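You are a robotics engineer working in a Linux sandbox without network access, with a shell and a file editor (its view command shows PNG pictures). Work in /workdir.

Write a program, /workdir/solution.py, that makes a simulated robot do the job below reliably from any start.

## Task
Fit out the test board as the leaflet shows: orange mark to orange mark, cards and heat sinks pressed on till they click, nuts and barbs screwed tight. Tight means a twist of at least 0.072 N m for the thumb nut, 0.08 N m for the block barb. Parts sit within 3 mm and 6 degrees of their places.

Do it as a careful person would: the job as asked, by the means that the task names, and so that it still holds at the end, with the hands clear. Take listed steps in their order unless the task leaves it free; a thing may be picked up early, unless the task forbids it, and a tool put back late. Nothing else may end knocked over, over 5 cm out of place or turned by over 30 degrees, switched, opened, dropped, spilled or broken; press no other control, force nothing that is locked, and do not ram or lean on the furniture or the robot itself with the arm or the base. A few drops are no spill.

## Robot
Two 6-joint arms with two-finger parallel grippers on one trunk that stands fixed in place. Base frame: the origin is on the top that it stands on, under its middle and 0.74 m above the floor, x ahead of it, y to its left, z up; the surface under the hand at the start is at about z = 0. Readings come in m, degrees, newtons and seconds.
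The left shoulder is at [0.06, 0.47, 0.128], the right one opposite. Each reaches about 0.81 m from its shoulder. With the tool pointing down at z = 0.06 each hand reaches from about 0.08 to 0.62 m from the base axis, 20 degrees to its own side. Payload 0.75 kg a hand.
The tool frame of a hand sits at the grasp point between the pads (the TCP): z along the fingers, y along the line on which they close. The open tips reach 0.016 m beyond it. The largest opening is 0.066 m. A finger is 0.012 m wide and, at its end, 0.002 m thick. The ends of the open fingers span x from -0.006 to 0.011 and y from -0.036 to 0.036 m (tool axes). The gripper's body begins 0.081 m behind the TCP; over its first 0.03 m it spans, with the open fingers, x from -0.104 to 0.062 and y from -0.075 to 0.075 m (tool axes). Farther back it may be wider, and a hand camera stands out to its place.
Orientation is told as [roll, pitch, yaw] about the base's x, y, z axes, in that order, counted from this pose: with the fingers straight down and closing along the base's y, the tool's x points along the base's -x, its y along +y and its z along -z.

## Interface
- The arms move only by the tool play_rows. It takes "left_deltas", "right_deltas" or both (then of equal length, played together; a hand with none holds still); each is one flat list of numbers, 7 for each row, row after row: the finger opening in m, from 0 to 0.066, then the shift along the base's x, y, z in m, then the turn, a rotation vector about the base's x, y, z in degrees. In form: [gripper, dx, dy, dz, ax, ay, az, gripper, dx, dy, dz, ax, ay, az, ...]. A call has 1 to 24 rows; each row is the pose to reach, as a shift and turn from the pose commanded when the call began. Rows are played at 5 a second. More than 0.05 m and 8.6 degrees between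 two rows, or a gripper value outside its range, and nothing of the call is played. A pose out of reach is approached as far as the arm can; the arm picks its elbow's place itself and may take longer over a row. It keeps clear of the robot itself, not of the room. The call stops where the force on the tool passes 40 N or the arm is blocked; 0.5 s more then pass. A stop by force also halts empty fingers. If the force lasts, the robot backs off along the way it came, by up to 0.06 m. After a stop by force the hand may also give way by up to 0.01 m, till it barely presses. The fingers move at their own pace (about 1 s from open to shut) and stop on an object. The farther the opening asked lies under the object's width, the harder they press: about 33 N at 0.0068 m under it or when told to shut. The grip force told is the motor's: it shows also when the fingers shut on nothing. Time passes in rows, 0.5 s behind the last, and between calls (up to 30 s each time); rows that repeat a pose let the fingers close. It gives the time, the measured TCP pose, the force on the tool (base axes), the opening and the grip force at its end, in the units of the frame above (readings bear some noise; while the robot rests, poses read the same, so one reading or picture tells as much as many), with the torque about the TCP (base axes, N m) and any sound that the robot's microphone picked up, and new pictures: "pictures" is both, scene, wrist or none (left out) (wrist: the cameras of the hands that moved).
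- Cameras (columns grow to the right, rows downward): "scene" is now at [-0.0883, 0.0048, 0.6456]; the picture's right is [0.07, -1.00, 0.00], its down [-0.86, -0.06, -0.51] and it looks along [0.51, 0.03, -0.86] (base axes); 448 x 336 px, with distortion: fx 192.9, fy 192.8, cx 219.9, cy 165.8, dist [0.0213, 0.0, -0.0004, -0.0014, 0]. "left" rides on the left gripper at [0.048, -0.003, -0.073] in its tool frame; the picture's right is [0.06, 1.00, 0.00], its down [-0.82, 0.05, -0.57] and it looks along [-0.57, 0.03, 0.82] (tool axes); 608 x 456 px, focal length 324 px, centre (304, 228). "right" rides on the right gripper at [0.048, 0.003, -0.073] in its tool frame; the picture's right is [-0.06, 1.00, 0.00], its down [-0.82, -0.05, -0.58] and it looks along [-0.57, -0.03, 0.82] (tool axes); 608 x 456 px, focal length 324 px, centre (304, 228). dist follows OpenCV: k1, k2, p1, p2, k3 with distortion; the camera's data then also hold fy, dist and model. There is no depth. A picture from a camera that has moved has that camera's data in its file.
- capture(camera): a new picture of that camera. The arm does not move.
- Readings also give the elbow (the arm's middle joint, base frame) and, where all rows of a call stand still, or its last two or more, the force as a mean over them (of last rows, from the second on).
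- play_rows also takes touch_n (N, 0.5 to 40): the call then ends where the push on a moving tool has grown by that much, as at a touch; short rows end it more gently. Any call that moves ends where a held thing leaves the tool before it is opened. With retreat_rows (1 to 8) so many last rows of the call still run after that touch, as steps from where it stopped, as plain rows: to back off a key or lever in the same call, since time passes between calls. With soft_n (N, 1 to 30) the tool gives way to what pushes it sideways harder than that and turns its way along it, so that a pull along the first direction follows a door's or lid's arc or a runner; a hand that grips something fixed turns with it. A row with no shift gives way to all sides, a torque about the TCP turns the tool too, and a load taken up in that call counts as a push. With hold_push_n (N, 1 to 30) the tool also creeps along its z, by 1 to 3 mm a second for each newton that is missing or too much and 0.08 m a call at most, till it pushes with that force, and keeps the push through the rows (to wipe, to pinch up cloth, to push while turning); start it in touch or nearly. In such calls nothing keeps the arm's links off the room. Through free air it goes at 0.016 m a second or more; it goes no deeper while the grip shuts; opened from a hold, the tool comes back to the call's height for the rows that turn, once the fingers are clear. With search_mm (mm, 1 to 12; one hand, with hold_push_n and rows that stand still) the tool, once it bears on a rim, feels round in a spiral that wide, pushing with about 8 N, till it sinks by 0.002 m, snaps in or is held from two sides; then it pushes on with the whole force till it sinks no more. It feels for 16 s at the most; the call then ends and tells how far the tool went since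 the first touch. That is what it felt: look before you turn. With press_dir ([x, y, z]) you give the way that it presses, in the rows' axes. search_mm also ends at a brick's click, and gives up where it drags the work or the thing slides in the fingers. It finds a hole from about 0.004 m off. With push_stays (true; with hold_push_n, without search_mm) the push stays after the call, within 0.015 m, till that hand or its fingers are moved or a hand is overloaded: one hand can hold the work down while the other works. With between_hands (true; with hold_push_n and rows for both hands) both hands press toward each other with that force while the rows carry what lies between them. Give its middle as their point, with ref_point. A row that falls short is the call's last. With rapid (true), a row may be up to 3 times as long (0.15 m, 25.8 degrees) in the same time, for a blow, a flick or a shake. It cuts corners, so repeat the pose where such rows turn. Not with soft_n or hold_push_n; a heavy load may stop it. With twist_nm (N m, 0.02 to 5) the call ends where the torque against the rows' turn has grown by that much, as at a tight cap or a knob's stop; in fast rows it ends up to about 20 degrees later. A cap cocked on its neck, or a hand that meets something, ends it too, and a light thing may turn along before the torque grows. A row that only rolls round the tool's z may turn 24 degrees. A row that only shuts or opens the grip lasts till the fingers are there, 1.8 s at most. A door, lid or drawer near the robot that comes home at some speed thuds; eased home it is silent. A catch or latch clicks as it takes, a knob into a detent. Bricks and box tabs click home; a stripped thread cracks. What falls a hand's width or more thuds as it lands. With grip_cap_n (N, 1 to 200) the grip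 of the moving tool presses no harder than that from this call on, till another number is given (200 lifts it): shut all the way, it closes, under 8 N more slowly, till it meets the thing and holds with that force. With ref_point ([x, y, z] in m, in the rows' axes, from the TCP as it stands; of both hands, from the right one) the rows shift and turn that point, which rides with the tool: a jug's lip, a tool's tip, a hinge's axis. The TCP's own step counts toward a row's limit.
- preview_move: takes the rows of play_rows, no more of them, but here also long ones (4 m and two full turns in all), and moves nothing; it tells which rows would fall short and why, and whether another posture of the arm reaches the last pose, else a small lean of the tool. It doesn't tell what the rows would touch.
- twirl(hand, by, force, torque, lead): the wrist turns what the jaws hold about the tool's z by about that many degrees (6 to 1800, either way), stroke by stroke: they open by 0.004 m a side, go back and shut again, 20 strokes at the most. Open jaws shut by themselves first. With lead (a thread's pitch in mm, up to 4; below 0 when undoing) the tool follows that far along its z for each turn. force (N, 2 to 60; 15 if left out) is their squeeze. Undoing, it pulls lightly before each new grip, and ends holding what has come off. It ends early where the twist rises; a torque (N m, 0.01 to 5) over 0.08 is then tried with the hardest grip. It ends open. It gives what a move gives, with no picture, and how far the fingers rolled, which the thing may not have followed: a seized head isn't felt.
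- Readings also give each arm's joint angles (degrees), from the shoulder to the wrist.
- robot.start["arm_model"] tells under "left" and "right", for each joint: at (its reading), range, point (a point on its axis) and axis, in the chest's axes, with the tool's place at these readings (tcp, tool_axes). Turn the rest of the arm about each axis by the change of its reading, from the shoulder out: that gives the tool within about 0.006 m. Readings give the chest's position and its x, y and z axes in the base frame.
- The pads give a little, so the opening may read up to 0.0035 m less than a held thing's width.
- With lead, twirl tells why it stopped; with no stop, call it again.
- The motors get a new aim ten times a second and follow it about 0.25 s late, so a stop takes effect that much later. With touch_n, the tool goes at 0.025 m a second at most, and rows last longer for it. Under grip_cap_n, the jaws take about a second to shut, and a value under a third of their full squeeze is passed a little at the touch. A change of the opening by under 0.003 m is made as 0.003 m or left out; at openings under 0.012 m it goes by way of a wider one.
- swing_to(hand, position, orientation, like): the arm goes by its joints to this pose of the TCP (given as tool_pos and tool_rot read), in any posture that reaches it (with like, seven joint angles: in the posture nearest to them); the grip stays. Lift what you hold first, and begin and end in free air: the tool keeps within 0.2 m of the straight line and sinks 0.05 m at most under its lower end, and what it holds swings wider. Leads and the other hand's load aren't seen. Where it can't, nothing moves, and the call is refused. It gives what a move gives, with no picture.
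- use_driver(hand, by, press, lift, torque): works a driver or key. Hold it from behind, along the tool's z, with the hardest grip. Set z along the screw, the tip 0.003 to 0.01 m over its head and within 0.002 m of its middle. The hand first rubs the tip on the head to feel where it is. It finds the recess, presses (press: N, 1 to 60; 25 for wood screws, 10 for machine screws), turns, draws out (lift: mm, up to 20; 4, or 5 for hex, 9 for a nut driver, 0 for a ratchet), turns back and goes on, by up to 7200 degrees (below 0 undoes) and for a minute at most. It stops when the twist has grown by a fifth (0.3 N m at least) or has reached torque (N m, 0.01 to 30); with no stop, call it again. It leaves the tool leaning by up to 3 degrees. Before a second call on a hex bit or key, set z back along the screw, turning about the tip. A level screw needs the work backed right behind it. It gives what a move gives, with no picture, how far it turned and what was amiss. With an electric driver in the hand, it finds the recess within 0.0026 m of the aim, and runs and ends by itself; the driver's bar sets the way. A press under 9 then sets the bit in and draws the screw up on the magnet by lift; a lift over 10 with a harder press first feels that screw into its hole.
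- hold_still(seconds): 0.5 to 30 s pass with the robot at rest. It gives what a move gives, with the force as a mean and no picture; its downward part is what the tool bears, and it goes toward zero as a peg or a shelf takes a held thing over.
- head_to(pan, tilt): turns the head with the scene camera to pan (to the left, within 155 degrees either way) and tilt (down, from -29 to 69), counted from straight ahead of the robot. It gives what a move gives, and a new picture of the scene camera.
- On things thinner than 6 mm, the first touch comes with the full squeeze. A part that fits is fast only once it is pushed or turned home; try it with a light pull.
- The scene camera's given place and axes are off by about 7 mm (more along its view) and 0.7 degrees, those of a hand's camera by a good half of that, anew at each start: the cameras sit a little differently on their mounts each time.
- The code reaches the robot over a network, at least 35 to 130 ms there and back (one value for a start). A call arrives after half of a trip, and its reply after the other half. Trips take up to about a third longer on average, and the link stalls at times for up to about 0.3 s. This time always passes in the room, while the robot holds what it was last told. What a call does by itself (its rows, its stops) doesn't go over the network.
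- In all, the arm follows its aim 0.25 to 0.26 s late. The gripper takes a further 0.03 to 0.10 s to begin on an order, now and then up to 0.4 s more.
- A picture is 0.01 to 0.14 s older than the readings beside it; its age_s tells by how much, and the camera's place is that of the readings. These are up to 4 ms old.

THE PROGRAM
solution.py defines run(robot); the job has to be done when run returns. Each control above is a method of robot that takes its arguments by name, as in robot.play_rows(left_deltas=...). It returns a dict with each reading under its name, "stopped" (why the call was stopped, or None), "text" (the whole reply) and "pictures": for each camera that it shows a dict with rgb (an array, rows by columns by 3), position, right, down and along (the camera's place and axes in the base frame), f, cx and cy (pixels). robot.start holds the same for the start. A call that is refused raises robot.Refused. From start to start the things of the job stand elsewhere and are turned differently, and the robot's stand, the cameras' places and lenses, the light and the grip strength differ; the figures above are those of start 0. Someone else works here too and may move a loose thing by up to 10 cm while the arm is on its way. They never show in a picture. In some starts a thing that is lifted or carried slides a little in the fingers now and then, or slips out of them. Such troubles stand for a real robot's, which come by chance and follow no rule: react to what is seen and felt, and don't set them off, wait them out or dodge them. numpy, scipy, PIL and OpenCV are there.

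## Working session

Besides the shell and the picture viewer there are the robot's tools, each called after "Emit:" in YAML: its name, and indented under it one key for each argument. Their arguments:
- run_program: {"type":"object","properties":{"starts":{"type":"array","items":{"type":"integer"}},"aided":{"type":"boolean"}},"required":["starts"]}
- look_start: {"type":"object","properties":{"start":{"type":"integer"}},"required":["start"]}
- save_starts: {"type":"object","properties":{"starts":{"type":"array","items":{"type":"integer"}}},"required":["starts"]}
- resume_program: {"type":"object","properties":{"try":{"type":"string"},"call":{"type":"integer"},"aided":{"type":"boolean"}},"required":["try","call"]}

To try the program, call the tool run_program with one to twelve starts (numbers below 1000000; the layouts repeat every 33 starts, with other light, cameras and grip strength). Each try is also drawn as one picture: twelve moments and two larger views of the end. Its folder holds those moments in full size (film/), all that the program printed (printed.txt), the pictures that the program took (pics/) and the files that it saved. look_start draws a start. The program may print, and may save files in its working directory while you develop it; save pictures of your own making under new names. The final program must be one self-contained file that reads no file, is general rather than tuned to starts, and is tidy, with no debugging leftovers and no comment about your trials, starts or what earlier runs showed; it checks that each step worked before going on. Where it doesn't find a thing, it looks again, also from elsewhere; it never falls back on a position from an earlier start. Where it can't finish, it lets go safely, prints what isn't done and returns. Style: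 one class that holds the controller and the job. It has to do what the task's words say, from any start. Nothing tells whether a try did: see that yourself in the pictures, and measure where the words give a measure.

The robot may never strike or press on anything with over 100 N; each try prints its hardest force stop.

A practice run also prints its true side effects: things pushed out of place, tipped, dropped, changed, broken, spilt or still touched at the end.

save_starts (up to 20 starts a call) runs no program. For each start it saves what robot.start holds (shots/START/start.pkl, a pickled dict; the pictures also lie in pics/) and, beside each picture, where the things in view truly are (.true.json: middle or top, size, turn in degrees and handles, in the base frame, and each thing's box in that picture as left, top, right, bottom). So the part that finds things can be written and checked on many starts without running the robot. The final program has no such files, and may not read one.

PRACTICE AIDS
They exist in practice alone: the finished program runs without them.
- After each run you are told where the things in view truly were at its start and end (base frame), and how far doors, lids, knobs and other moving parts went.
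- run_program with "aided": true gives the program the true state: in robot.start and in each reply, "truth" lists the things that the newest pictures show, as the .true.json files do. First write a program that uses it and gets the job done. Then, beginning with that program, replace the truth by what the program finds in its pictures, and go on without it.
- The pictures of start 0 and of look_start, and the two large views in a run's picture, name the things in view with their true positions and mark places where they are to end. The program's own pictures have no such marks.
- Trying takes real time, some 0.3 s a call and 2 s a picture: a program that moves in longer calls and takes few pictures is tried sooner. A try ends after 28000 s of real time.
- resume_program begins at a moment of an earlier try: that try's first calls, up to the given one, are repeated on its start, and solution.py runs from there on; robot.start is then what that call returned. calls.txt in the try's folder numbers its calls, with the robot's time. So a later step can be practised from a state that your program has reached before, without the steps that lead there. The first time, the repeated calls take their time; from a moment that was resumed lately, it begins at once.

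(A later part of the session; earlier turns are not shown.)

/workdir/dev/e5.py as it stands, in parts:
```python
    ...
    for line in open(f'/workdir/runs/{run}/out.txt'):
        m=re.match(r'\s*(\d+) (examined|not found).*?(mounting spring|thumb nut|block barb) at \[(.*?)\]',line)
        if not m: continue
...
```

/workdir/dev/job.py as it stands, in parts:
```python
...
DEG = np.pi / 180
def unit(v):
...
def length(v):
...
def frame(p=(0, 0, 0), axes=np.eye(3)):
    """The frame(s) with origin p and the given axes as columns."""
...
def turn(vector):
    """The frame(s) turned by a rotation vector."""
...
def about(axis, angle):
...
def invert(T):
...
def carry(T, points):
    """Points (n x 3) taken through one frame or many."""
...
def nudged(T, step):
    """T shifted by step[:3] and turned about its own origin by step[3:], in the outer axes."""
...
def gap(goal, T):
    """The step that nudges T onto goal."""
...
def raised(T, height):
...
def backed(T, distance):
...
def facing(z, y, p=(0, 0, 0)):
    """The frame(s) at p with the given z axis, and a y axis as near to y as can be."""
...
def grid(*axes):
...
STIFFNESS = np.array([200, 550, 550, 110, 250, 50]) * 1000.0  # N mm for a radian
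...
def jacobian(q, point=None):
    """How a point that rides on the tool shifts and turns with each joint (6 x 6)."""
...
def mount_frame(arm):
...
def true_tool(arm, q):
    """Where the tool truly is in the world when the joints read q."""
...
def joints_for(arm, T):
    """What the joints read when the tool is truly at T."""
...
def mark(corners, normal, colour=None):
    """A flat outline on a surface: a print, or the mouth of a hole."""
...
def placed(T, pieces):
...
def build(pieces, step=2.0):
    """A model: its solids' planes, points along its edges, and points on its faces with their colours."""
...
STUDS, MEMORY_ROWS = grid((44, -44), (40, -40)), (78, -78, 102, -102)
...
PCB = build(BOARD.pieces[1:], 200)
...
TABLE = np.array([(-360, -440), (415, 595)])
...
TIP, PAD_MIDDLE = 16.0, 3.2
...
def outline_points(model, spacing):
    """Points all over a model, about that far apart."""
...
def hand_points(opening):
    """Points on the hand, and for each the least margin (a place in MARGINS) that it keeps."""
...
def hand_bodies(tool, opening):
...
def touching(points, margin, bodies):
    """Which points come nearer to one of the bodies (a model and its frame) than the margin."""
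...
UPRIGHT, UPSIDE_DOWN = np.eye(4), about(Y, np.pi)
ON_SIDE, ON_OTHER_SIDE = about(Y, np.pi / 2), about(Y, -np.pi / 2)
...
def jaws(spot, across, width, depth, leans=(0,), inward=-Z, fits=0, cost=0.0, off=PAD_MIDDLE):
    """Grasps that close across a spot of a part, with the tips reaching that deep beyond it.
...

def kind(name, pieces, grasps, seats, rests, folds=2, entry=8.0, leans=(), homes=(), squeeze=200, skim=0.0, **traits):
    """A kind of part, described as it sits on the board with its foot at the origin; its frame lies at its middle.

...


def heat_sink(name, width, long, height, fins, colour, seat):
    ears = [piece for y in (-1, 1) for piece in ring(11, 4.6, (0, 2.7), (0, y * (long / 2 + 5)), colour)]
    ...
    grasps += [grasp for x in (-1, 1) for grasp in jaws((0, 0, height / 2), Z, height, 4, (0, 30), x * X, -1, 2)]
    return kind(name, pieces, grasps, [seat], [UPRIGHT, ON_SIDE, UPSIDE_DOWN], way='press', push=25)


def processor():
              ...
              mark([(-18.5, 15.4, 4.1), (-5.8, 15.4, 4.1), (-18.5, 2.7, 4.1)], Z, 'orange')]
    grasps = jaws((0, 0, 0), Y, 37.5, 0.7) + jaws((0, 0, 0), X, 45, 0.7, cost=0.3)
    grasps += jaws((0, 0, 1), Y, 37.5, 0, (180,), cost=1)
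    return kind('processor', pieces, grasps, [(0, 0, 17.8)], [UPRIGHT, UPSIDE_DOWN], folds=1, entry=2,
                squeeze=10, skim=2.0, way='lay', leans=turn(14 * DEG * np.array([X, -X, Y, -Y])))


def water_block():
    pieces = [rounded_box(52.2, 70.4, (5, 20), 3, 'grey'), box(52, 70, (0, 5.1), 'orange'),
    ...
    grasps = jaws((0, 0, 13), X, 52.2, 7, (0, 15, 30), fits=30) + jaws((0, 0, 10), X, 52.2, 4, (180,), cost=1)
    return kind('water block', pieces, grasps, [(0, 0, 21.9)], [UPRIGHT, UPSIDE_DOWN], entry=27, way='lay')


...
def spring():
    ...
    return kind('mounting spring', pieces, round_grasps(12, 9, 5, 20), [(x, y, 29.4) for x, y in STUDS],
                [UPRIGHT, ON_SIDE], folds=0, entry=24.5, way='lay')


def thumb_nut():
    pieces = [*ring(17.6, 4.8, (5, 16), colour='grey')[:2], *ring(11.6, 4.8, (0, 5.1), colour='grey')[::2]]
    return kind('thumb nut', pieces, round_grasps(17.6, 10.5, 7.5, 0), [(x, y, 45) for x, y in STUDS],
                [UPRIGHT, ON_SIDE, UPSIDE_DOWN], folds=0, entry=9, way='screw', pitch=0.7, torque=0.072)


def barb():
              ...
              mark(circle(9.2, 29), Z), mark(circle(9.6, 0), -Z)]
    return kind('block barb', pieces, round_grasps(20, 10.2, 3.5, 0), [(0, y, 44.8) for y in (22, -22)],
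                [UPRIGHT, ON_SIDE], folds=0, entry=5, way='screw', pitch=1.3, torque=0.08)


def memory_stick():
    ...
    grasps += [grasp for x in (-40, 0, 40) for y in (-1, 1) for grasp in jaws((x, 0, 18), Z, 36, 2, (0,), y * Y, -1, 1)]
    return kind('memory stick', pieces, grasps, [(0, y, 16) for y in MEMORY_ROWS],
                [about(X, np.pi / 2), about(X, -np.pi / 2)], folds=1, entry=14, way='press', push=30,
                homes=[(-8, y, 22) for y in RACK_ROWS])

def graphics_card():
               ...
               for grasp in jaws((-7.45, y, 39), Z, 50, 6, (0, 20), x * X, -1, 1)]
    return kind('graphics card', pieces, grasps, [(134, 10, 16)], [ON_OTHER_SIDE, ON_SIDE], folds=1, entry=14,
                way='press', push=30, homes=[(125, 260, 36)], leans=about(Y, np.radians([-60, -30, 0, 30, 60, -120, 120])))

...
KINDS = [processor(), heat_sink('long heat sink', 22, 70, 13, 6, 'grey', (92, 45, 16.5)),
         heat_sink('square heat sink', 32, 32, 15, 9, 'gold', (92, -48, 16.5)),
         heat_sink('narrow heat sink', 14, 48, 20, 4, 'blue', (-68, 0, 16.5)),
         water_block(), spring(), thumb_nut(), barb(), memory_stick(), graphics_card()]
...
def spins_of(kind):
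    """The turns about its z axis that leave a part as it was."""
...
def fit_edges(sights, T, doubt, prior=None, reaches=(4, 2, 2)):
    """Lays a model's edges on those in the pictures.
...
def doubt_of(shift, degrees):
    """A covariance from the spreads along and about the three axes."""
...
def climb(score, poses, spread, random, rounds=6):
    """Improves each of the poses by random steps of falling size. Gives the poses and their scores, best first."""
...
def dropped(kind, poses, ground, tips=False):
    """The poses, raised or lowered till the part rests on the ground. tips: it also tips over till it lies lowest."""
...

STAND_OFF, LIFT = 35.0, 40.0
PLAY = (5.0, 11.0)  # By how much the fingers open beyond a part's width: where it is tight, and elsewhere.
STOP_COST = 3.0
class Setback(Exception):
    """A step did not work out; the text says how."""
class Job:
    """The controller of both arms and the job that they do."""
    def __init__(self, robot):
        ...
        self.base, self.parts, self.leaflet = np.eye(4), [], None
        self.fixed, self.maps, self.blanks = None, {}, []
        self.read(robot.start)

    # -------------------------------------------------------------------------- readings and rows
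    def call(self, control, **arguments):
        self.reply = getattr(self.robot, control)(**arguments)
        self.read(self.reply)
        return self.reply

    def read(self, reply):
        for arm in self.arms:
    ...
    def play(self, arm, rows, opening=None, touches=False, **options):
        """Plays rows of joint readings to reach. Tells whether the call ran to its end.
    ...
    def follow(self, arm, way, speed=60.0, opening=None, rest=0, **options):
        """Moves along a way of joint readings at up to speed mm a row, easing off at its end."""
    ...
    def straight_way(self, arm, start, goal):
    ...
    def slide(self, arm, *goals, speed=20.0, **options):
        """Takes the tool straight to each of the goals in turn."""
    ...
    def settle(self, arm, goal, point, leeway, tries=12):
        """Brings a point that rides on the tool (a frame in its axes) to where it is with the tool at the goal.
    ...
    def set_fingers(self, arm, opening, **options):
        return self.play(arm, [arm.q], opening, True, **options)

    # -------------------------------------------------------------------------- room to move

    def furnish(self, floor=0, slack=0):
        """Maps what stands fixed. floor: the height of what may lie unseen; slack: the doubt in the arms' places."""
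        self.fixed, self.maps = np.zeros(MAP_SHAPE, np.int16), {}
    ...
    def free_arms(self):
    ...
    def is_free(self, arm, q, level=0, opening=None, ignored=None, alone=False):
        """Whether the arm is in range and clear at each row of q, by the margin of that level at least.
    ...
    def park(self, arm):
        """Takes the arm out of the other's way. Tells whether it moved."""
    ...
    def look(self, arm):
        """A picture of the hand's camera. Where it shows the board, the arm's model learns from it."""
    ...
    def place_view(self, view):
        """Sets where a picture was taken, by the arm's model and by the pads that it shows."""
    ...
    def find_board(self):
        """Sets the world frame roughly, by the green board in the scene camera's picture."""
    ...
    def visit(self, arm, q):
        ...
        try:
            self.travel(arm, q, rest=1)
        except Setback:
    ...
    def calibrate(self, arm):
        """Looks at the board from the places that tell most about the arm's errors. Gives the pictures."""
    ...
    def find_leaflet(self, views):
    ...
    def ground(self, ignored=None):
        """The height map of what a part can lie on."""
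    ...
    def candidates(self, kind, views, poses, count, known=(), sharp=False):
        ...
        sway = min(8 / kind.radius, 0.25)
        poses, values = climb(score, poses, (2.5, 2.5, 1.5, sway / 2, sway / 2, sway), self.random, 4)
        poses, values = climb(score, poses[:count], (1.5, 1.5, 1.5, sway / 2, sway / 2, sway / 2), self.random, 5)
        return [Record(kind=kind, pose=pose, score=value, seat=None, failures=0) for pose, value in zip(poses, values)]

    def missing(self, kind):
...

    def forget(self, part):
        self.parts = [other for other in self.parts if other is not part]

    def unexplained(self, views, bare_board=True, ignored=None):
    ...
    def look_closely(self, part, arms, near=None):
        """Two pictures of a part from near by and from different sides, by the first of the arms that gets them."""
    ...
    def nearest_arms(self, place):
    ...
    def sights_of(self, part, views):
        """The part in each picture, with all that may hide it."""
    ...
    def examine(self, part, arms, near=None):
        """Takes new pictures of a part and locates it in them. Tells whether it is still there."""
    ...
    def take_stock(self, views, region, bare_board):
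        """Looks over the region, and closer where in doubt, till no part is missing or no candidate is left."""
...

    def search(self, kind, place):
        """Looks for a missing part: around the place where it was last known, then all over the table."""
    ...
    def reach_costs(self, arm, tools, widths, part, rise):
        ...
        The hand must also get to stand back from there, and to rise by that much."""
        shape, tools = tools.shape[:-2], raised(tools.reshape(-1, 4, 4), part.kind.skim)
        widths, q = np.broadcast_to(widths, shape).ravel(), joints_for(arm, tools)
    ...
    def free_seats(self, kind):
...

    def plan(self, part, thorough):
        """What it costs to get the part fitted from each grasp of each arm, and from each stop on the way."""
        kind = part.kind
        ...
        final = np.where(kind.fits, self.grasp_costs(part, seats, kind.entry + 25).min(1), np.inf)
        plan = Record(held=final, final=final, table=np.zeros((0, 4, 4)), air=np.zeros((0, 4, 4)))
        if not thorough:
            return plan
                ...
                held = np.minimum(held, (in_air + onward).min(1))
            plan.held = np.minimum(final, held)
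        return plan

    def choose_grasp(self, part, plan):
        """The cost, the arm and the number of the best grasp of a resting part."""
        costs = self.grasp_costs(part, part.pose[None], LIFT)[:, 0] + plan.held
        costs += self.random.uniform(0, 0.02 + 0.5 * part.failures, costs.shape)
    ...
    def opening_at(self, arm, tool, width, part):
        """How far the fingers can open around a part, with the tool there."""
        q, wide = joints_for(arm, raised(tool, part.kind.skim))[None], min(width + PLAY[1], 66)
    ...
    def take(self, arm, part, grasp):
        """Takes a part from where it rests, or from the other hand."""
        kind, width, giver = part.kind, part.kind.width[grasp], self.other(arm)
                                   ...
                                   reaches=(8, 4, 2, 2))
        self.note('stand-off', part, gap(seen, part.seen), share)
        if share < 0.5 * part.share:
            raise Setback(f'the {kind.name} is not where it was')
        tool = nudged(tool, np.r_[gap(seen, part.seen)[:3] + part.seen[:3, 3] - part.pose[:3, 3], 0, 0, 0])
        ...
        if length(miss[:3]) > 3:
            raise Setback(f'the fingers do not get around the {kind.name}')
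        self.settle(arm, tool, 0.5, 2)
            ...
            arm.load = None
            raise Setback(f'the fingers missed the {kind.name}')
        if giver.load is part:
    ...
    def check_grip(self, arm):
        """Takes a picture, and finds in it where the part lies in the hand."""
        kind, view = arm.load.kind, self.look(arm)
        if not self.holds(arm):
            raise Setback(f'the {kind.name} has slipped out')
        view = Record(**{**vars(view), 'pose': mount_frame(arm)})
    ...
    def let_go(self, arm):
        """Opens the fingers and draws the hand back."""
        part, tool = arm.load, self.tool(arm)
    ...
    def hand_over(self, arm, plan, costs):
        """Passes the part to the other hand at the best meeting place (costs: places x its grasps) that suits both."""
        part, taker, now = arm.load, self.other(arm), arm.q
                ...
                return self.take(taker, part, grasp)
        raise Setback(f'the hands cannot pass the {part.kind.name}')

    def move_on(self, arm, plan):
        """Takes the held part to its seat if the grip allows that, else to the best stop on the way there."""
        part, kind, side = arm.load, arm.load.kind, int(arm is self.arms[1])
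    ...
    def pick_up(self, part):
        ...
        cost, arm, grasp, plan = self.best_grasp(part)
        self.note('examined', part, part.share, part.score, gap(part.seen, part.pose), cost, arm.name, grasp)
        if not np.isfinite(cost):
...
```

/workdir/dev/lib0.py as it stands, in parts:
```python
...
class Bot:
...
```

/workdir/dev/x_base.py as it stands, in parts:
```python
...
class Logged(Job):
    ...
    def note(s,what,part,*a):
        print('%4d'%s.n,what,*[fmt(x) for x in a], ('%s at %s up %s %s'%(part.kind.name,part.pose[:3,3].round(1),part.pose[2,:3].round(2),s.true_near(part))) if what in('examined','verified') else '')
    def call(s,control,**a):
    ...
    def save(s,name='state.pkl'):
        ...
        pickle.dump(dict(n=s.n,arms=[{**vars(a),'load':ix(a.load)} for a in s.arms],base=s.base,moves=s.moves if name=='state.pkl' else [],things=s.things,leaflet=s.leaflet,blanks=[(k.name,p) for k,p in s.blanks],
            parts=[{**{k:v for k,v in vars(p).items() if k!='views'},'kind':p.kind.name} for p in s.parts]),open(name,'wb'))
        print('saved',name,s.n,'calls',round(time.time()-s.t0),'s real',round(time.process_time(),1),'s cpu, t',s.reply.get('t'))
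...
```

View /workdir/v/a.png

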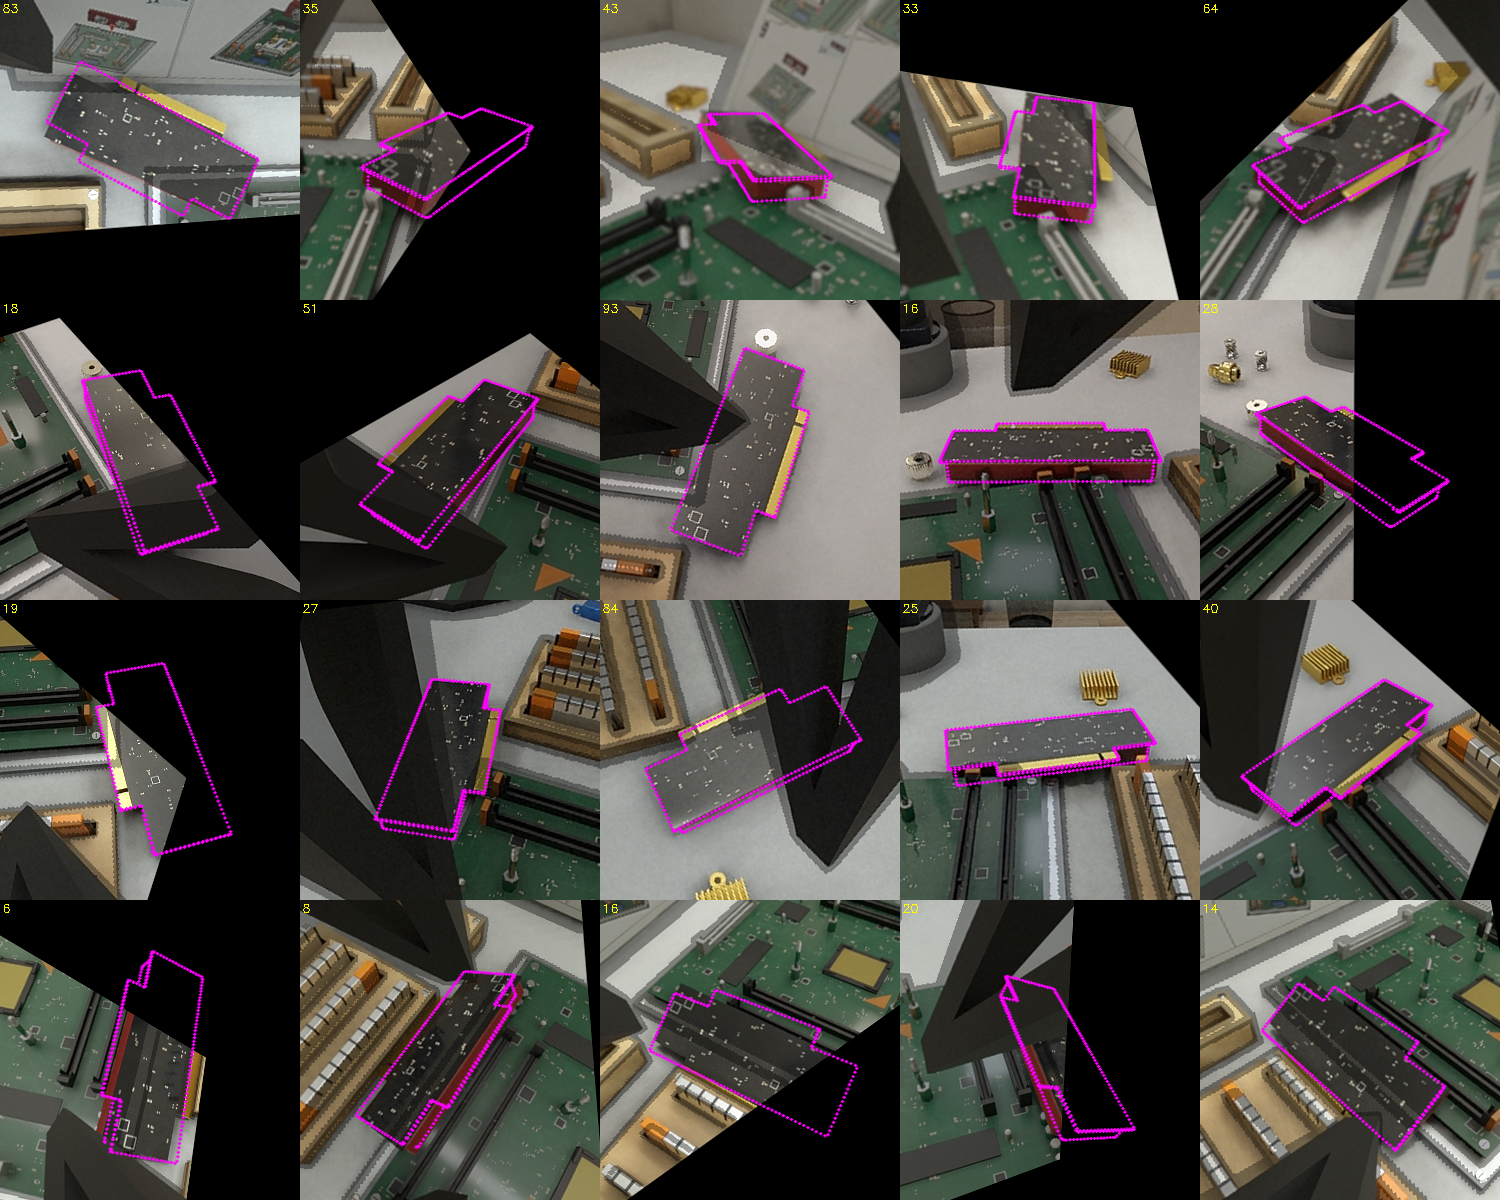

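```bash
cd /workdir && python3 - <<'E'
p='src/70_find.py'; s=open(p).read()
s=s.replace("""        poses, values = climb(score, poses, (2.5, 2.5, 1.5, sway / 2, sway / 2, sway), self.random, 4)
        poses, values = climb(score, poses[:count], (1.5, 1.5, 1.5, sway / 2, sway / 2, sway / 2), self.random, 5)
""","""        poses = climb(score, poses, (2.5, 2.5, 1.5, sway / 2, sway / 2, sway), self.random, 4)[0]
        poses = np.vstack([poses[:count], poses[0] @ kind.twins])
        poses, values = climb(score, poses, (1.5, 1.5, 1.5, sway / 2, sway / 2, sway / 2), self.random, 5)
""")
a=s.index("    def search(self")
s=s[:a]+'''    def search(self, kind):
        """Looks for a missing part: around the place where one was last missed, then all over the table."""
        around = np.clip(self.missed_at[:2] + [[-135], [135]], *TABLE)
        for attempt, (region, bare_board) in enumerate(((around, False), (TABLE, True), (TABLE, False))):
            self.blanks *= attempt < 2
            for arm in self.arms:
                self.park(arm)
            self.take_stock([], region, bare_board)
            if not self.missing(kind):
                return
        raise Setback(f'a {kind.name} is not to be found')
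'''
s=s.replace("""    def forget(self, part):
        self.parts = [other for other in self.parts if other is not part]
""","""    def loose_parts(self):
        return [part for part in self.parts if part.seat is None]
""")
open(p,'w').write(s)

p='src/24_parts.py'; s=open(p).read()
a=s.index("def kind("); b=s.index("def heat_sink")
s=s[:a]+'''def kind(name, pieces, grasps, seats, rests, way, entry, lodged=0.0, folds=2, leans=(), homes=(), squeeze=200, **traits):
    """A kind of part, described as it sits on the board with its foot at the origin; its frame lies at its middle.

    entry, lodged: how high over its seat it is at the first touch, and when it waits to be pressed or screwed home.
    folds: how often it looks alike in a turn about z (0: round). homes: its places in a rack."""
    corners = np.vstack([piece.corners for piece in pieces])
    middle = frame((corners.min(0) + corners.max(0)) / 2)
    model = build(placed(invert(middle), pieces), float(np.clip(length(np.ptp(corners, axis=0)) / 40, 1, 3)))
    grasps = [grasp for grasp in grasps if not touching(
        carry(invert(middle) @ grasp.tool, hand_points(grasp.width + 2)[0]), -0.3, [(model, UPRIGHT)]).any()]
    columns = {key: np.array([getattr(grasp, key) for grasp in grasps]) for key in ('tool', 'width', 'fits', 'cost')}
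    bulk = frame(model.skin[:, :3].mean(0))
    return Record(name=name, model=model, seats=frame(np.array(seats, float)) @ middle, rests=np.array(rests), way=way,
                  entry=entry, lodged=lodged, folds=folds, leans=leans, squeeze=squeeze, foot=-middle[:3, 3],
                  half=model.corners.max(0), radius=length(model.corners).max(), outline=outline_points(model, 9),
                  twins=bulk @ turn(np.pi * np.eye(3)) @ invert(bulk),
                  homes=(frame(np.reshape(homes, (-1, 1, 3))) @ about(Z, [0, np.pi])).reshape(-1, 4, 4),
                  grasps=invert(middle) @ columns.pop('tool'), **columns, **traits)


'''+s[b:]
s=s.replace("[UPRIGHT, ON_SIDE, UPSIDE_DOWN], way='press', push=25)","[UPRIGHT, ON_SIDE, UPSIDE_DOWN], 'press', 7, 1.7)")
s=s.replace("""    grasps = jaws((0, 0, 0), Y, 37.5, 0.7) + jaws((0, 0, 0), X, 45, 0.7, cost=0.3)
    grasps += jaws((0, 0, 1), Y, 37.5, 0, (180,), cost=1)
""","""    grasps = jaws((0, 0, 4.1), Y, 32.2, 2.1) + jaws((0, 0, 4.1), X, 38.5, 2.1, cost=0.1)
""")
a=s.index("    return kind('processor'"); b=s.index("def water_block")
s=s[:a]+"""    return kind('processor', pieces, grasps, [(0, 0, 17.8)], [UPRIGHT, UPSIDE_DOWN], 'lay', 2, folds=1, squeeze=20,
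                leans=turn(14 * DEG * np.array([X, -X, Y, -Y])))


"""+s[b:]
s=s.replace("[UPRIGHT, UPSIDE_DOWN], entry=27, way='lay')","[UPRIGHT, UPSIDE_DOWN], 'lay', 26.8)")
s=s.replace("[UPRIGHT, ON_SIDE], folds=0, entry=24.5, way='lay')","[UPRIGHT, ON_SIDE], 'lay', 24.2, folds=0)")
s=s.replace("[(x, y, 45) for x, y in STUDS],","[(x, y, 46.7) for x, y in STUDS],").replace("[UPRIGHT, ON_SIDE, UPSIDE_DOWN], folds=0, entry=9, way='screw', pitch=0.7, torque=0.072)","[UPRIGHT, ON_SIDE, UPSIDE_DOWN], 'screw', 7, 4.1, folds=0, pitch=0.7, torque=0.072)")
s=s.replace("[(0, y, 44.8) for y in (22, -22)]","[(0, y, 46) for y in (22, -22)]").replace("[UPRIGHT, ON_SIDE], folds=0, entry=5, way='screw', pitch=1.3, torque=0.08)","[UPRIGHT, ON_SIDE], 'screw', 3.5, 3, folds=0, pitch=1.3, torque=0.08)")
s=s.replace("[(0, y, 16) for y in MEMORY_ROWS]","[(0, y, 16.8) for y in MEMORY_ROWS]").replace("folds=1, entry=14, way='press', push=30,\n                homes=[(-8","'press', 13, 4.2, folds=1,\n                homes=[(-8")
s=s.replace("""[ON_OTHER_SIDE, ON_SIDE], folds=1, entry=14,
                way='press', push=30, homes""","""[ON_OTHER_SIDE, ON_SIDE], 'press', 13.7, 3, folds=1,
                homes""")
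open(p,'w').write(s)

p='src/75_plan.py'; s=open(p).read()
s=s.replace("raised(tools.reshape(-1, 4, 4), part.kind.skim)","tools.reshape(-1, 4, 4)")
s=s.replace('''    def plan(self, part, thorough):
        """What it costs to get the part fitted from each grasp of each arm, and from each stop on the way."""''','''    def plan(self, part, thorough, aside=False):
        """What it costs to get the part fitted from each grasp of each arm, and from each stop on the way.

        thorough: with stops at all. aside: the part is to be put down on the table in any case."""''')
s=s.replace("plan = Record(held=final, final=final, table=np.zeros((0, 4, 4)), air=np.zeros((0, 4, 4)))\n        if not thorough:","plan = Record(held=final, aside=aside, table=np.zeros((0, 4, 4)), air=np.zeros((0, 4, 4)))\n        if not (thorough or aside):")
s=s.replace("""            plan.held = np.minimum(final, held)
        return plan
""","""            plan.held = np.minimum(final, held)
        if aside:
            plan.from_table, plan.air = np.minimum(plan.from_table, 20), plan.air[:0]
            plan.held = (on_table + plan.from_table[:, None]).min(1)
        return plan
""")
s+='''
    def best_grasp(self, part, aside):
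        for thorough in (False, True):
            plan = self.plan(part, thorough, aside)
            cost, arm, grasp = self.choose_grasp(part, plan)
            if cost < STOP_COST or aside:
                break
        return cost, arm, grasp, plan
'''
open(p,'w').write(s)

p='src/60_robot.py'; s=open(p).read()
s=s.replace("""        self.fixed, self.maps, self.blanks = None, {}, []
""","""        self.fixed, self.maps, self.blanks = None, {}, []
        self.missed_at, self.clicked = np.zeros(3), False
""")
s=s.replace("""        self.read(self.reply)
        return self.reply
""","""        self.read(self.reply)
        self.clicked |= 'snap' in self.reply['text'] or 'click' in self.reply['text']
        return self.reply
""")
s=s.replace("""        return self.play(arm, [arm.q], opening, True, **options)
""","""        return self.play(arm, [arm.q], opening, True, **options)

    def relax(self, arm):
        \"\"\"Takes the push off the tool.\"\"\"
        self.play(arm, [arm.q] * 2)
""")
s=s.replace("self.travel(arm, q, rest=1)","self.travel(arm, q, rest=2)")
open(p,'w').write(s)
E
cat > src/80_handle.py <<'E'

    # -------------------------------------------------------------------------- taking and putting down

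    def opening_at(self, arm, tool, width, part):
        """How far the fingers can open around a part, with the tool there."""
        wide = min(width + PLAY[1], 66)
        roomy = self.is_free(arm, joints_for(arm, tool)[None], 0, wide, part, alone=True)[0]
        return wide if roomy else min(width + PLAY[0], 66)

    def holds(self, arm):
        return arm.load is not None and -4 < arm.width - arm.load.kind.width[arm.grasp] < 2.5

    def holder(self, part):
        return next((arm for arm in self.arms if arm.load is part), None)

    def held_pose(self, arm):
        return self.tool(arm) @ arm.grip

    def shut(self, arm, squeeze):
        self.set_fingers(arm, 0, grip_cap_n=squeeze)
        self.play(arm, [arm.q], touches=True)

    def take(self, arm, part, grasp):
        """Takes a part from where it rests, or from the other hand."""
        kind, width, giver = part.kind, part.kind.width[grasp], self.other(arm)
        tool = part.pose @ kind.grasps[grasp]
        opening = self.opening_at(arm, tool, width, part)
        self.set_fingers(arm, opening, grip_cap_n=200)
        self.travel(arm, joints_for(arm, backed(tool, STAND_OFF)), rest=2)
        view = self.look(arm)
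        doubt = doubt_along(view.pose[:3, 3] - part.seen[:3, 3], 0.25, 1, 30 / kind.radius)
        seen, _, share = fit_edges(self.sights_of(part, [view]), part.seen, doubt, reaches=(6, 3, 2, 2))
        self.note('stand-off', part, gap(seen, part.seen), share)
        if share < 0.5 * part.share:
            raise Setback(f'the {kind.name} is not where it was')
        tool = frame((seen[:3, 3] - part.seen[:3, 3]) * (1, 1, giver.load is part)) @ tool
        self.slide(arm, backed(tool, 0.8 * STAND_OFF), backed(tool, 4), speed=12, rest=2)
        self.slide(arm, tool, speed=4, rest=2)
        self.note('arrived', part, gap(tool, self.tool(arm)))
        if length(gap(tool, self.tool(arm))[:3]) > 5:
            raise Setback(f'the fingers do not get around the {kind.name}')
        self.settle(arm, tool, frame(TIP * Z), np.r_[1.1, 1.1, min(kind.half[2] / 5, 1), [2 * DEG] * 3], 6)
        miss = gap(invert(self.tool(arm)) @ tool, UPRIGHT) * (1, 0, 1, 0, 1, 0)
        self.note('settled', part, gap(tool, self.tool(arm)))
        self.shut(arm, kind.squeeze)
        arm.load, arm.grasp, arm.grip, arm.share = part, grasp, nudged(UPRIGHT, miss) @ invert(kind.grasps[grasp]), 0
        self.note('closed', part, arm.width - width, arm.squeeze)
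        if not self.holds(arm):
            arm.load = None
            self.set_fingers(arm, opening)
            raise Setback(f'the fingers missed the {kind.name}')
        if giver.load is part:
            self.let_go(giver)
        else:
            self.slide(arm, raised(self.tool(arm), LIFT), speed=8, rest=2)
        self.check_grip(arm)

    def check_grip(self, arm):
        """Takes a picture, and finds in it where the part lies in the hand."""
        kind, view = arm.load.kind, self.look(arm)
        if not self.holds(arm):
            raise Setback(f'the {kind.name} has slipped out')
        view = Record(**{**vars(view), 'pose': mount_frame(arm)})
        sights = [(kind.model, view, hand_bodies(UPRIGHT, kind.width[arm.grasp])[:2])]
        doubt = doubt_along(view.pose[:3, 3] - arm.grip[:3, 3], 0.25, 0.7, (1, 2, 1))
        grip, _, share = fit_edges(sights, arm.grip, doubt, reaches=(6, 3, 2, 2))
        self.note('grip', arm.load, gap(grip, arm.grip), share, gap(grip, invert(kind.grasps[arm.grasp])))
        if share < max(0.8 * arm.share, 0.35):
            starts = nudged(arm.grip, grid((-3, 0, 3), [0], (-3, 0, 3, 6), [0], np.radians([-8, 0, 8]), [0]))
            fits = [fit_edges(sights, start, doubt_of((3, 0.3, 2), (1, 8, 1)), reaches=(8, 4, 2, 2)) for start in starts]
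            slid, _, better = max(fits, key=lambda fit: fit[2])
            self.note('slid?', arm.load, gap(slid, arm.grip), better)
            if better > 1.15 * share:
                grip, share = slid, better
        arm.grip, arm.share = grip, share

    def let_go(self, arm):
        """Opens the fingers and draws the hand back."""
        self.relax(arm)
        part, tool = arm.load, self.tool(arm)
        opening = self.opening_at(arm, tool, part.kind.width[arm.grasp], part)
        part.pose, arm.load = self.held_pose(arm), None
        self.set_fingers(arm, opening)
        self.relax(arm)
        self.slide(arm, backed(tool, STAND_OFF), speed=10, rest=2)

    def put_down(self, arm, pose):
        part = arm.load
        self.travel(arm, joints_for(arm, raised(pose, LIFT) @ invert(arm.grip)), rest=2)
        self.check_grip(arm)
        tool = pose @ invert(arm.grip)
        self.slide(arm, raised(tool, 15), raised(tool, 4), speed=12, rest=2)
        self.slide(arm, raised(tool, -2.5), speed=3, rest=2, touches=True)
        self.note('put', part, gap(self.held_pose(arm), pose))
        self.let_go(arm)
        part.pose = pose

    def hand_over(self, arm, plan, costs):
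        """Passes the part to the other hand at the best meeting place (costs: places x its grasps) that suits both."""
        part, taker, now = arm.load, self.other(arm), arm.q
        for place, grasp in np.transpose(np.unravel_index(np.argsort(costs, None)[:200], costs.shape)):
            if not np.isfinite(costs[place, grasp]):
                break
            given, taken = plan.air[place] @ invert(arm.grip), plan.air[place] @ part.kind.grasps[grasp]
            clear = True
            for arm.q in joints_for(arm, np.array([backed(given, STAND_OFF), given])):
                clear &= self.is_free(taker, joints_for(taker, np.array([taken, backed(taken, STAND_OFF)])), 0,
                                      part.kind.width[grasp] + PLAY[1], part).all()
            goal, arm.q = arm.q, now
            if clear:
                self.travel(arm, goal, rest=2)
                self.check_grip(arm)
                part.pose = part.seen = self.held_pose(arm)
                part.share = 0.4
                return self.take(taker, part, grasp)
        raise Setback(f'the hands cannot pass the {part.kind.name}')

    def move_on(self, arm, plan):
        """Takes the held part to its seat if the grip allows that, else to the best stop on the way there."""
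        part, kind, side = arm.load, arm.load.kind, int(arm is self.arms[1])
        width, seats = kind.width[arm.grasp], self.free_seats(kind)
        poses = kind.seats[seats, None] @ spins_of(kind)
        costs = self.reach_costs(arm, poses @ invert(arm.grip), width, part, kind.entry + 25)
        if kind.way == 'screw':
            costs += np.abs(joints_for(arm, poses @ invert(arm.grip))[..., 5] + 0.9 * STROKE)
        if kind.fits[arm.grasp] and np.isfinite(costs).any() and not plan.aside:
            seat, spin = np.unravel_index(np.argmin(costs), costs.shape)
            return self.fit(arm, seats[seat], poses[seat, spin])
        plan = plan if len(plan.table) else self.plan(part, True)
        on_table = self.reach_costs(arm, plan.table @ invert(arm.grip), width, part, LIFT) + np.minimum(plan.from_table, 20)
        if len(plan.air):
            in_air = self.reach_costs(arm, plan.air @ invert(arm.grip), width, part, 0)[:, None] + plan.from_air[1 - side]
            in_air[:, ~self.hands_agree(kind, invert(arm.grip), width)] = np.inf
            if in_air.min() < on_table.min():
                return self.hand_over(arm, plan, in_air)
        if not np.isfinite(on_table).any():
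            raise Setback(f'there is no place for the {kind.name}')
        return self.put_down(arm, plan.table[np.argmin(on_table)])

    def pick_up(self, part, aside):
        """Takes a resting part in the way that gets it fitted best. Gives the plan for that, or None if there is no way."""
        kind, place = part.kind, part.pose[:3, 3]
        cost, arm, grasp, plan = self.best_grasp(part, aside)
        near = joints_for(arm, part.pose @ kind.grasps[grasp]) if np.isfinite(cost) else None
        if not self.examine(part, self.nearest_arms(place) if near is None else [arm, self.other(arm)], near):
            self.note('not found', part)
            self.parts, self.missed_at = [other for other in self.parts if other is not part], place
            raise Setback(f'the {kind.name} is not where it was')
        if part.kind is not kind:
            raise Setback(f'that is a {part.kind.name}, not a {kind.name}')
        cost, arm, grasp, plan = self.best_grasp(part, aside)
        self.note('examined', part, part.share, gap(part.seen, part.pose), cost, arm.name, grasp)
        if not np.isfinite(cost):
            return None
        self.take(arm, part, grasp)
        return plan
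E
cat > src/85_fit.py <<'E'

    # -------------------------------------------------------------------------- fitting

    def height_over(self, arm, pose):
        return gap(self.held_pose(arm), pose)[2]

    def insert(self, arm, pose):
        """Lowers the held part onto its studs or into its slot or socket, till it is lodged there.

        The last stretch before the first touch is the shoulder's alone, as one joint strays less than several."""
        kind = arm.load.kind
        leeway = np.r_[0.35, 0.35, 1.3, 1.2 * DEG, 1.2 * DEG, 0.45 / kind.radius if kind.folds else 10 * DEG]
        for attempt in range(8):
            self.slide(arm, raised(pose, kind.entry + 7) @ invert(arm.grip), speed=6, rest=2)
            self.check_grip(arm)
            guess = frame(np.r_[self.random.normal(0, 0.2 * min(attempt, 4), 2), kind.entry]) @ pose
            touch = joints_for(arm, nudged(guess @ invert(arm.grip), -arm.stray))
            dip = -np.eye(6)[1] / jacobian(touch)[2, 1]
            n = self.n
            ok = self.settle(arm, nudged(true_tool(arm, touch - 3 * dip), arm.stray), arm.grip @ frame(kind.foot), leeway)
            self.note('aimed', arm.load, ok, self.n - n, gap(self.held_pose(arm), pose))
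            travel = self.height_over(arm, pose) - kind.entry + 4.5
            self.play(arm, arm.q + np.outer([0.3, 0.6, 0.85, 1, 1], travel * dip), touches=True)
            height = self.height_over(arm, pose)
            self.note('dipped', arm.load, gap(self.held_pose(arm), pose), arm.force)
            if kind.lodged + 1.5 < height < kind.entry - 2:
                self.slide(arm, raised(self.tool(arm), kind.lodged - 3 - height), speed=3, rest=2, touches=True)
                self.note('lowered', arm.load, gap(self.held_pose(arm), pose), arm.force)
            if self.height_over(arm, pose) < kind.lodged + min(0.6 * kind.entry, 1.5 + 0.05 * kind.entry):
                return
            self.slide(arm, raised(self.tool(arm), kind.entry + 3 - self.height_over(arm, pose)), speed=4)
        raise Setback(f'the {kind.name} does not go in')

    def bearing(self, arm, force):
        """The joints' aims at which the tool bears down on what it touches with about that force."""
        return arm.q - force * jacobian(arm.q)[2] / STIFFNESS

    def press(self, arm, limit):
        """Bears down harder and harder, till a click is heard or the force has reached the limit."""
        lowest = self.tool(arm)[2, 3] - 11
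        for force in np.arange(8, 70, 4):
            if self.clicked or arm.force[2] > limit or self.reply['stopped'] or self.tool(arm)[2, 3] < lowest:
                break
            self.play(arm, [self.bearing(arm, force)] * 2, touches=True)
            self.note('press', None, force, arm.force, self.tool(arm)[2, 3] - lowest - 11, self.clicked)
        self.relax(arm)

    def press_on_top(self, arm, part):
        """Presses a lodged part home with the shut fingertips."""
        spot = carry(part.pose, np.array([np.r_[part.kind.foot[:2] / 2, part.kind.half[2]]]))[0]
        tool = frame(spot, self.tool(arm)[:3, :3]) @ frame((-PAD_MIDDLE, 0, -TIP))
        self.set_fingers(arm, 0)
        self.slide(arm, raised(tool, 15), raised(tool, 6), speed=10, rest=2)
        self.look(arm)
        self.settle(arm, raised(tool, 5), frame(TIP * Z), np.r_[0.7, 0.7, 2, [3 * DEG] * 3])
        self.slide(arm, raised(tool, -3), speed=3, rest=2, touches=True)
        self.press(arm, 34)
        self.slide(arm, raised(self.tool(arm), STAND_OFF), speed=10, rest=2)

    def roll(self, arm, goal, pace, push=0, **options):
        """Turns the last joint to the goal at that pace (degrees a row). Tells whether it got there."""
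        rows = np.tile(self.bearing(arm, push), (int(abs(goal - arm.q[5]) / (pace * DEG)) + 1, 1))
        rows[:, 5] = np.linspace(arm.q[5], goal, len(rows) + 1)[1:]
        return self.play(arm, rows, touches=push > 0, rapid=pace > 8, **options)

    def regrip(self, arm, pose, squeeze):
        """Opens the fingers, rolls the hand back and shuts it again on a round part that stands at the pose."""
        kind = arm.load.kind
        self.play(arm, [arm.q], kind.width[arm.grasp] + 8)
        self.roll(arm, -STROKE, 22)
        tool = facing(-Z, self.tool(arm)[:3, 1], (pose @ kind.grasps[arm.grasp])[:3, 3])
        self.note('regrip', arm.load, gap(self.tool(arm), tool))
        self.settle(arm, tool, frame(10 * Z), np.r_[1.3, 1.3, 1.6, 2 * DEG, 2 * DEG, 10 * DEG], 5)
        self.shut(arm, squeeze)
        if not self.holds(arm):
            raise Setback(f'the {kind.name} has come off')

    def screw(self, arm, pose):
        """Screws the lodged part down, lightly and stroke by stroke, then firmly and slowly. Tells whether it is tight."""
        kind, height = arm.load.kind, arm.load.kind.lodged
        self.shut(arm, 12)
        while height > -3.5 * kind.pitch:
            start = arm.q[5]
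            free = self.roll(arm, STROKE, 22, 3 * (height > kind.lodged - 1.5 * kind.pitch), twist_nm=0.06)
            height -= kind.pitch * max(arm.q[5] - start, 1) / (2 * np.pi)
            self.note('stroke', arm.load, free, (arm.q[5] - start) / DEG, height, arm.torque, arm.force, arm.width)
            if not free:
                self.regrip(arm, raised(pose, np.clip(height, 0, None)), 200)
                start = arm.q[5]
                tight = not self.roll(arm, arm.q[5] + 70 * DEG, 3, twist_nm=1.6 * kind.torque)
                self.note('tighten', arm.load, tight, (arm.q[5] - start) / DEG, arm.torque, arm.force, arm.width)
                if tight:
                    return True
            self.regrip(arm, raised(pose, max(height, 0)), 12)
        return False

    def sits(self, part, pose, arms):
        """Tells from new pictures whether the part sits at the pose."""
        kind, sights = part.kind, self.sights_of(part, self.look_closely(part, arms))
        fits = [fit_edges(sights, raised(pose, height), doubt_of((1, 1, 2), 3 if kind.folds else 1), reaches=(6, 3, 2, 2))
                for height in np.arange(0, min(kind.entry, 7) + 1, 2)]
        seen, _, share = max(fits, key=lambda fit: fit[2])
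        misses = carry(seen, kind.model.corners) - carry(pose, kind.model.corners)
        proud = misses[:, 2].max() if kind.folds else misses[:, 2].mean()
        part.pose = seen if share > 0.25 else part.pose
        self.note('verified', part, gap(seen, pose), share, 'proud', proud)
        return share > 0.25 and length(misses[:, :2].mean(0)) < 2.5 and proud < min(0.6 * kind.entry, 2.5)

    def fit(self, arm, seat, pose):
        """Fits the held part at that seat, and notes it as seated if the sound, the twist and the pictures agree."""
        part, kind = arm.load, arm.load.kind
        self.travel(arm, joints_for(arm, raised(pose, kind.entry + 25) @ invert(arm.grip)))
        self.clicked = False
        self.insert(arm, pose)
        if kind.way == 'press':
            self.press(arm, 22)
        tight = kind.way == 'screw' and self.screw(arm, pose)
        self.let_go(arm)
        part.pose = raised(pose, 0 if self.clicked or tight else kind.lodged)
        if kind.way == 'press' and not self.clicked:
            self.press_on_top(arm, part)
        if not (self.sits(part, pose, [arm, self.other(arm)]) and (kind.way == 'lay' or tight or self.clicked)):
            raise Setback(f'the {kind.name} is not home')
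        part.seat = seat

    # -------------------------------------------------------------------------- the order of work

    def start_up(self):
        """Finds the board, the arms' errors, the leaflet and the parts."""
        self.find_board()
        views = []
        for arm in self.nearest_arms(np.zeros(2)):
            self.furnish(75, 30)
            views += self.calibrate(arm)
        views = [self.place_view(view) for view in views]
        self.find_leaflet(views)
        self.take_stock(views, TABLE, True)

    def advance(self, part, aside=False):
        """Takes a part to its seat, or to a stop on the table. Tells whether there was a way to take it."""
        plan = self.plan(part, False, aside) if self.holder(part) else self.pick_up(part, aside)
        for _ in range(4 if plan else 0):
            if self.holder(part):
                self.move_on(self.holder(part), plan)
        return plan is not None

    def on_board(self, part):
        points = carry(part.pose, part.kind.outline)
        return touching(points * (1, 1, 0) + 10 * Z, -2, [(PCB, UPRIGHT)]).any()

    def next_part(self, kind):
        """The part to deal with next: one in hand, one in trouble, one that lies on the board, or the handiest."""
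        def rank(part):
            ease = self.choose_grasp(part, self.plan(part, False))[0] if part.kind is kind else 0
            return not self.holder(part), part.failures % 4 == 0, not self.on_board(part), ease

        return min((part for part in self.loose_parts()
                    if part.kind is kind or self.holder(part) or self.on_board(part) and part.failures < 3), key=rank)

    def make_room(self, part):
        """Sets the nearest loose neighbour of a part aside."""
        own = cKDTree(carry(part.pose, part.kind.outline))
        gaps = [(own.query(carry(other.pose, other.kind.outline))[0].min(), other)
                for other in self.loose_parts() if other is not part]
        for distance, other in sorted(gaps, key=lambda entry: entry[0]):
            if distance < 70 and self.advance(other, True):
                return
        raise Setback(f'no grasp gets the {part.kind.name} fitted')

    def recover(self):
        """After a setback: notes a part that has been lost, and gets the hands clear of what is around them."""
        for arm in self.arms:
            self.relax(arm)
            if arm.load is not None and not self.holds(arm):
                part, pose, arm.load = arm.load, self.held_pose(arm), None
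                part.pose = dropped(part.kind, pose[None], self.ground(part))[0]
            if not self.is_free(arm, arm.q[None], 2, alone=True)[0]:
                tool = self.tool(arm)
                goal = backed(tool, STAND_OFF) if arm.load is None else raised(tool, 30)
                self.follow(arm, self.straight_way(arm, tool, goal), 8, rest=2)

    def add(self, kind):
        """Fits one more part of that kind."""
        wanted = len(self.free_seats(kind)) - 1
        for _ in range(14):
            if self.missing(kind) and len(self.free_arms()) == 2:
                self.search(kind)
            part = self.next_part(kind)
            try:
                awkward = self.holder(part) is not None and part.failures % 2 == 0
                if not self.advance(part, part.kind is not kind or awkward):
                    self.make_room(part)
            except Setback as setback:
                print(f'Trying again: {setback}.')
                part.failures += 1
                self.recover()
            if len(self.free_seats(kind)) == wanted:
                return
        raise Setback(f'the {kind.name} does not get fitted')

    def stand_down(self):
        """Puts down what the hands still hold, and takes them clear of the board."""
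        for arm in self.arms:
            for _ in range(3):
                try:
                    if arm.load is not None:
                        self.advance(arm.load, True)
                except Setback:
                    self.recover()
        for arm in self.arms:
            self.park(arm)

    def run(self):
        try:
            self.start_up()
            for kind in KINDS:
                while self.free_seats(kind):
                    self.add(kind)
        except Setback as setback:
            left = ', '.join(f'{len(self.free_seats(kind))} x {kind.name}' for kind in KINDS if self.free_seats(kind))
            print(f'Stopped: {setback}. Not done: {left}.')
        if self.fixed is not None:
            self.stand_down()


def run(robot):
    Job(robot).run()
E
python3 - <<'E'
p='/workdir/src/35_fit.py'; s=open(p).read()
s+='''

def doubt_along(ray, depth, sideways, degrees):
    """A covariance with one spread along a ray and another across it."""
    doubt = doubt_of(sideways, degrees)
    doubt[:3, :3] += (depth ** 2 - sideways ** 2) * np.outer(unit(ray), unit(ray))
    return doubt
'''
open(p,'w').write(s)
p='/workdir/src/60_robot.py'; s=open(p).read()
s=s.replace("STAND_OFF, LIFT = 35.0, 40.0","STAND_OFF, LIFT, STROKE = 35.0, 40.0, 150 * DEG")
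open(p,'w').write(s)
p='/workdir/dev/x_base.py'; s=open(p).read()
s=s.replace("if what in('examined','verified') else '')","if what in('examined','verified','doubtful','not found') else '', ' '.join('%.2f'%f.value for f in getattr(part,'fits',[])) if what in('examined','doubtful','not found') else '')")
s=s.replace("if k!='views'}","if k not in('views','fits')}")
s+='''    def fit(s,arm,seat,pose): s.mark(); return super().fit(arm,seat,pose)
    def add(s,kind): print('=====',kind.name,'t',s.reply.get('t')); s.mark(); return super().add(kind)
    def hand_over(s,arm,*a): print('     hand over from',arm.name); return super().hand_over(arm,*a)
    def search(s,kind): print('     search',kind.name,s.missed_at.round()); return super().search(kind)
    def take(s,arm,part,grasp):
        T=part.pose@part.kind.grasps[grasp]; print('     take',part.kind.name,arm.name,grasp,'lean %.0f'%np.degrees(np.arccos(np.clip(-T[2,2],-1,1))),'w',part.kind.width[grasp],'fits',part.kind.fits[grasp]); return super().take(arm,part,grasp)
    def job(s,todo=None,fresh=True):
        try:
            if fresh: s.start_up(); print('missing',[(k.name,s.missing(k)) for k in KINDS if s.missing(k)],'t',s.reply.get('t'))
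            for kind in ([KINDS[k] for k in todo] if todo else [k for k in KINDS for _ in s.free_seats(k)]):
                try: s.add(kind)
                except Setback as e:
                    print('GAVE UP',e); s.stand_down()
                    if kind.name in('water block','mounting spring'): break
            s.stand_down(); print('LEFT',[(k.name,len(s.free_seats(k))) for k in KINDS if s.free_seats(k)])
        except Exception: print(traceback.format_exc())
        finally: s.save()
'''
open(p,'w').write(s)
E
python3 dev/build.py; python3 -m pyflakes dev/job.py 2>/dev/null | head; cat > solution.py <<'E'
import sys; sys.path.insert(0,'/workdir/dev')
from x_base import *
def run(robot):
    j=Logged(robot)
    j.job({0:[0,4,5,6],7:[0,4,7,7],4:[1,2,3,9],12:[8,8,9],1:[0,4,5,6,7],20:[1,8,9]}[j.start_no])
E
python3 -c "
import sys; sys.path.insert(0,'dev')
from job import *
print([(k.name,len(k.grasps),k.fits.sum()) for k in KINDS])"
```

```text
2206 lines
[('processor', 4, np.int64(4)), ('long heat sink', 34, np.int64(10)), ('square heat sink', 60, np.int64(10)), ('narrow heat sink', 60, np.int64(10)), ('water block', 14, np.int64(10)), ('mounting spring', 456, np.int64(72)), ('thumb nut', 456, np.int64(24)), ('block barb', 456, np.int64(24)), ('memory stick', 70, np.int64(30)), ('graphics card', 72, np.int64(30))]
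```

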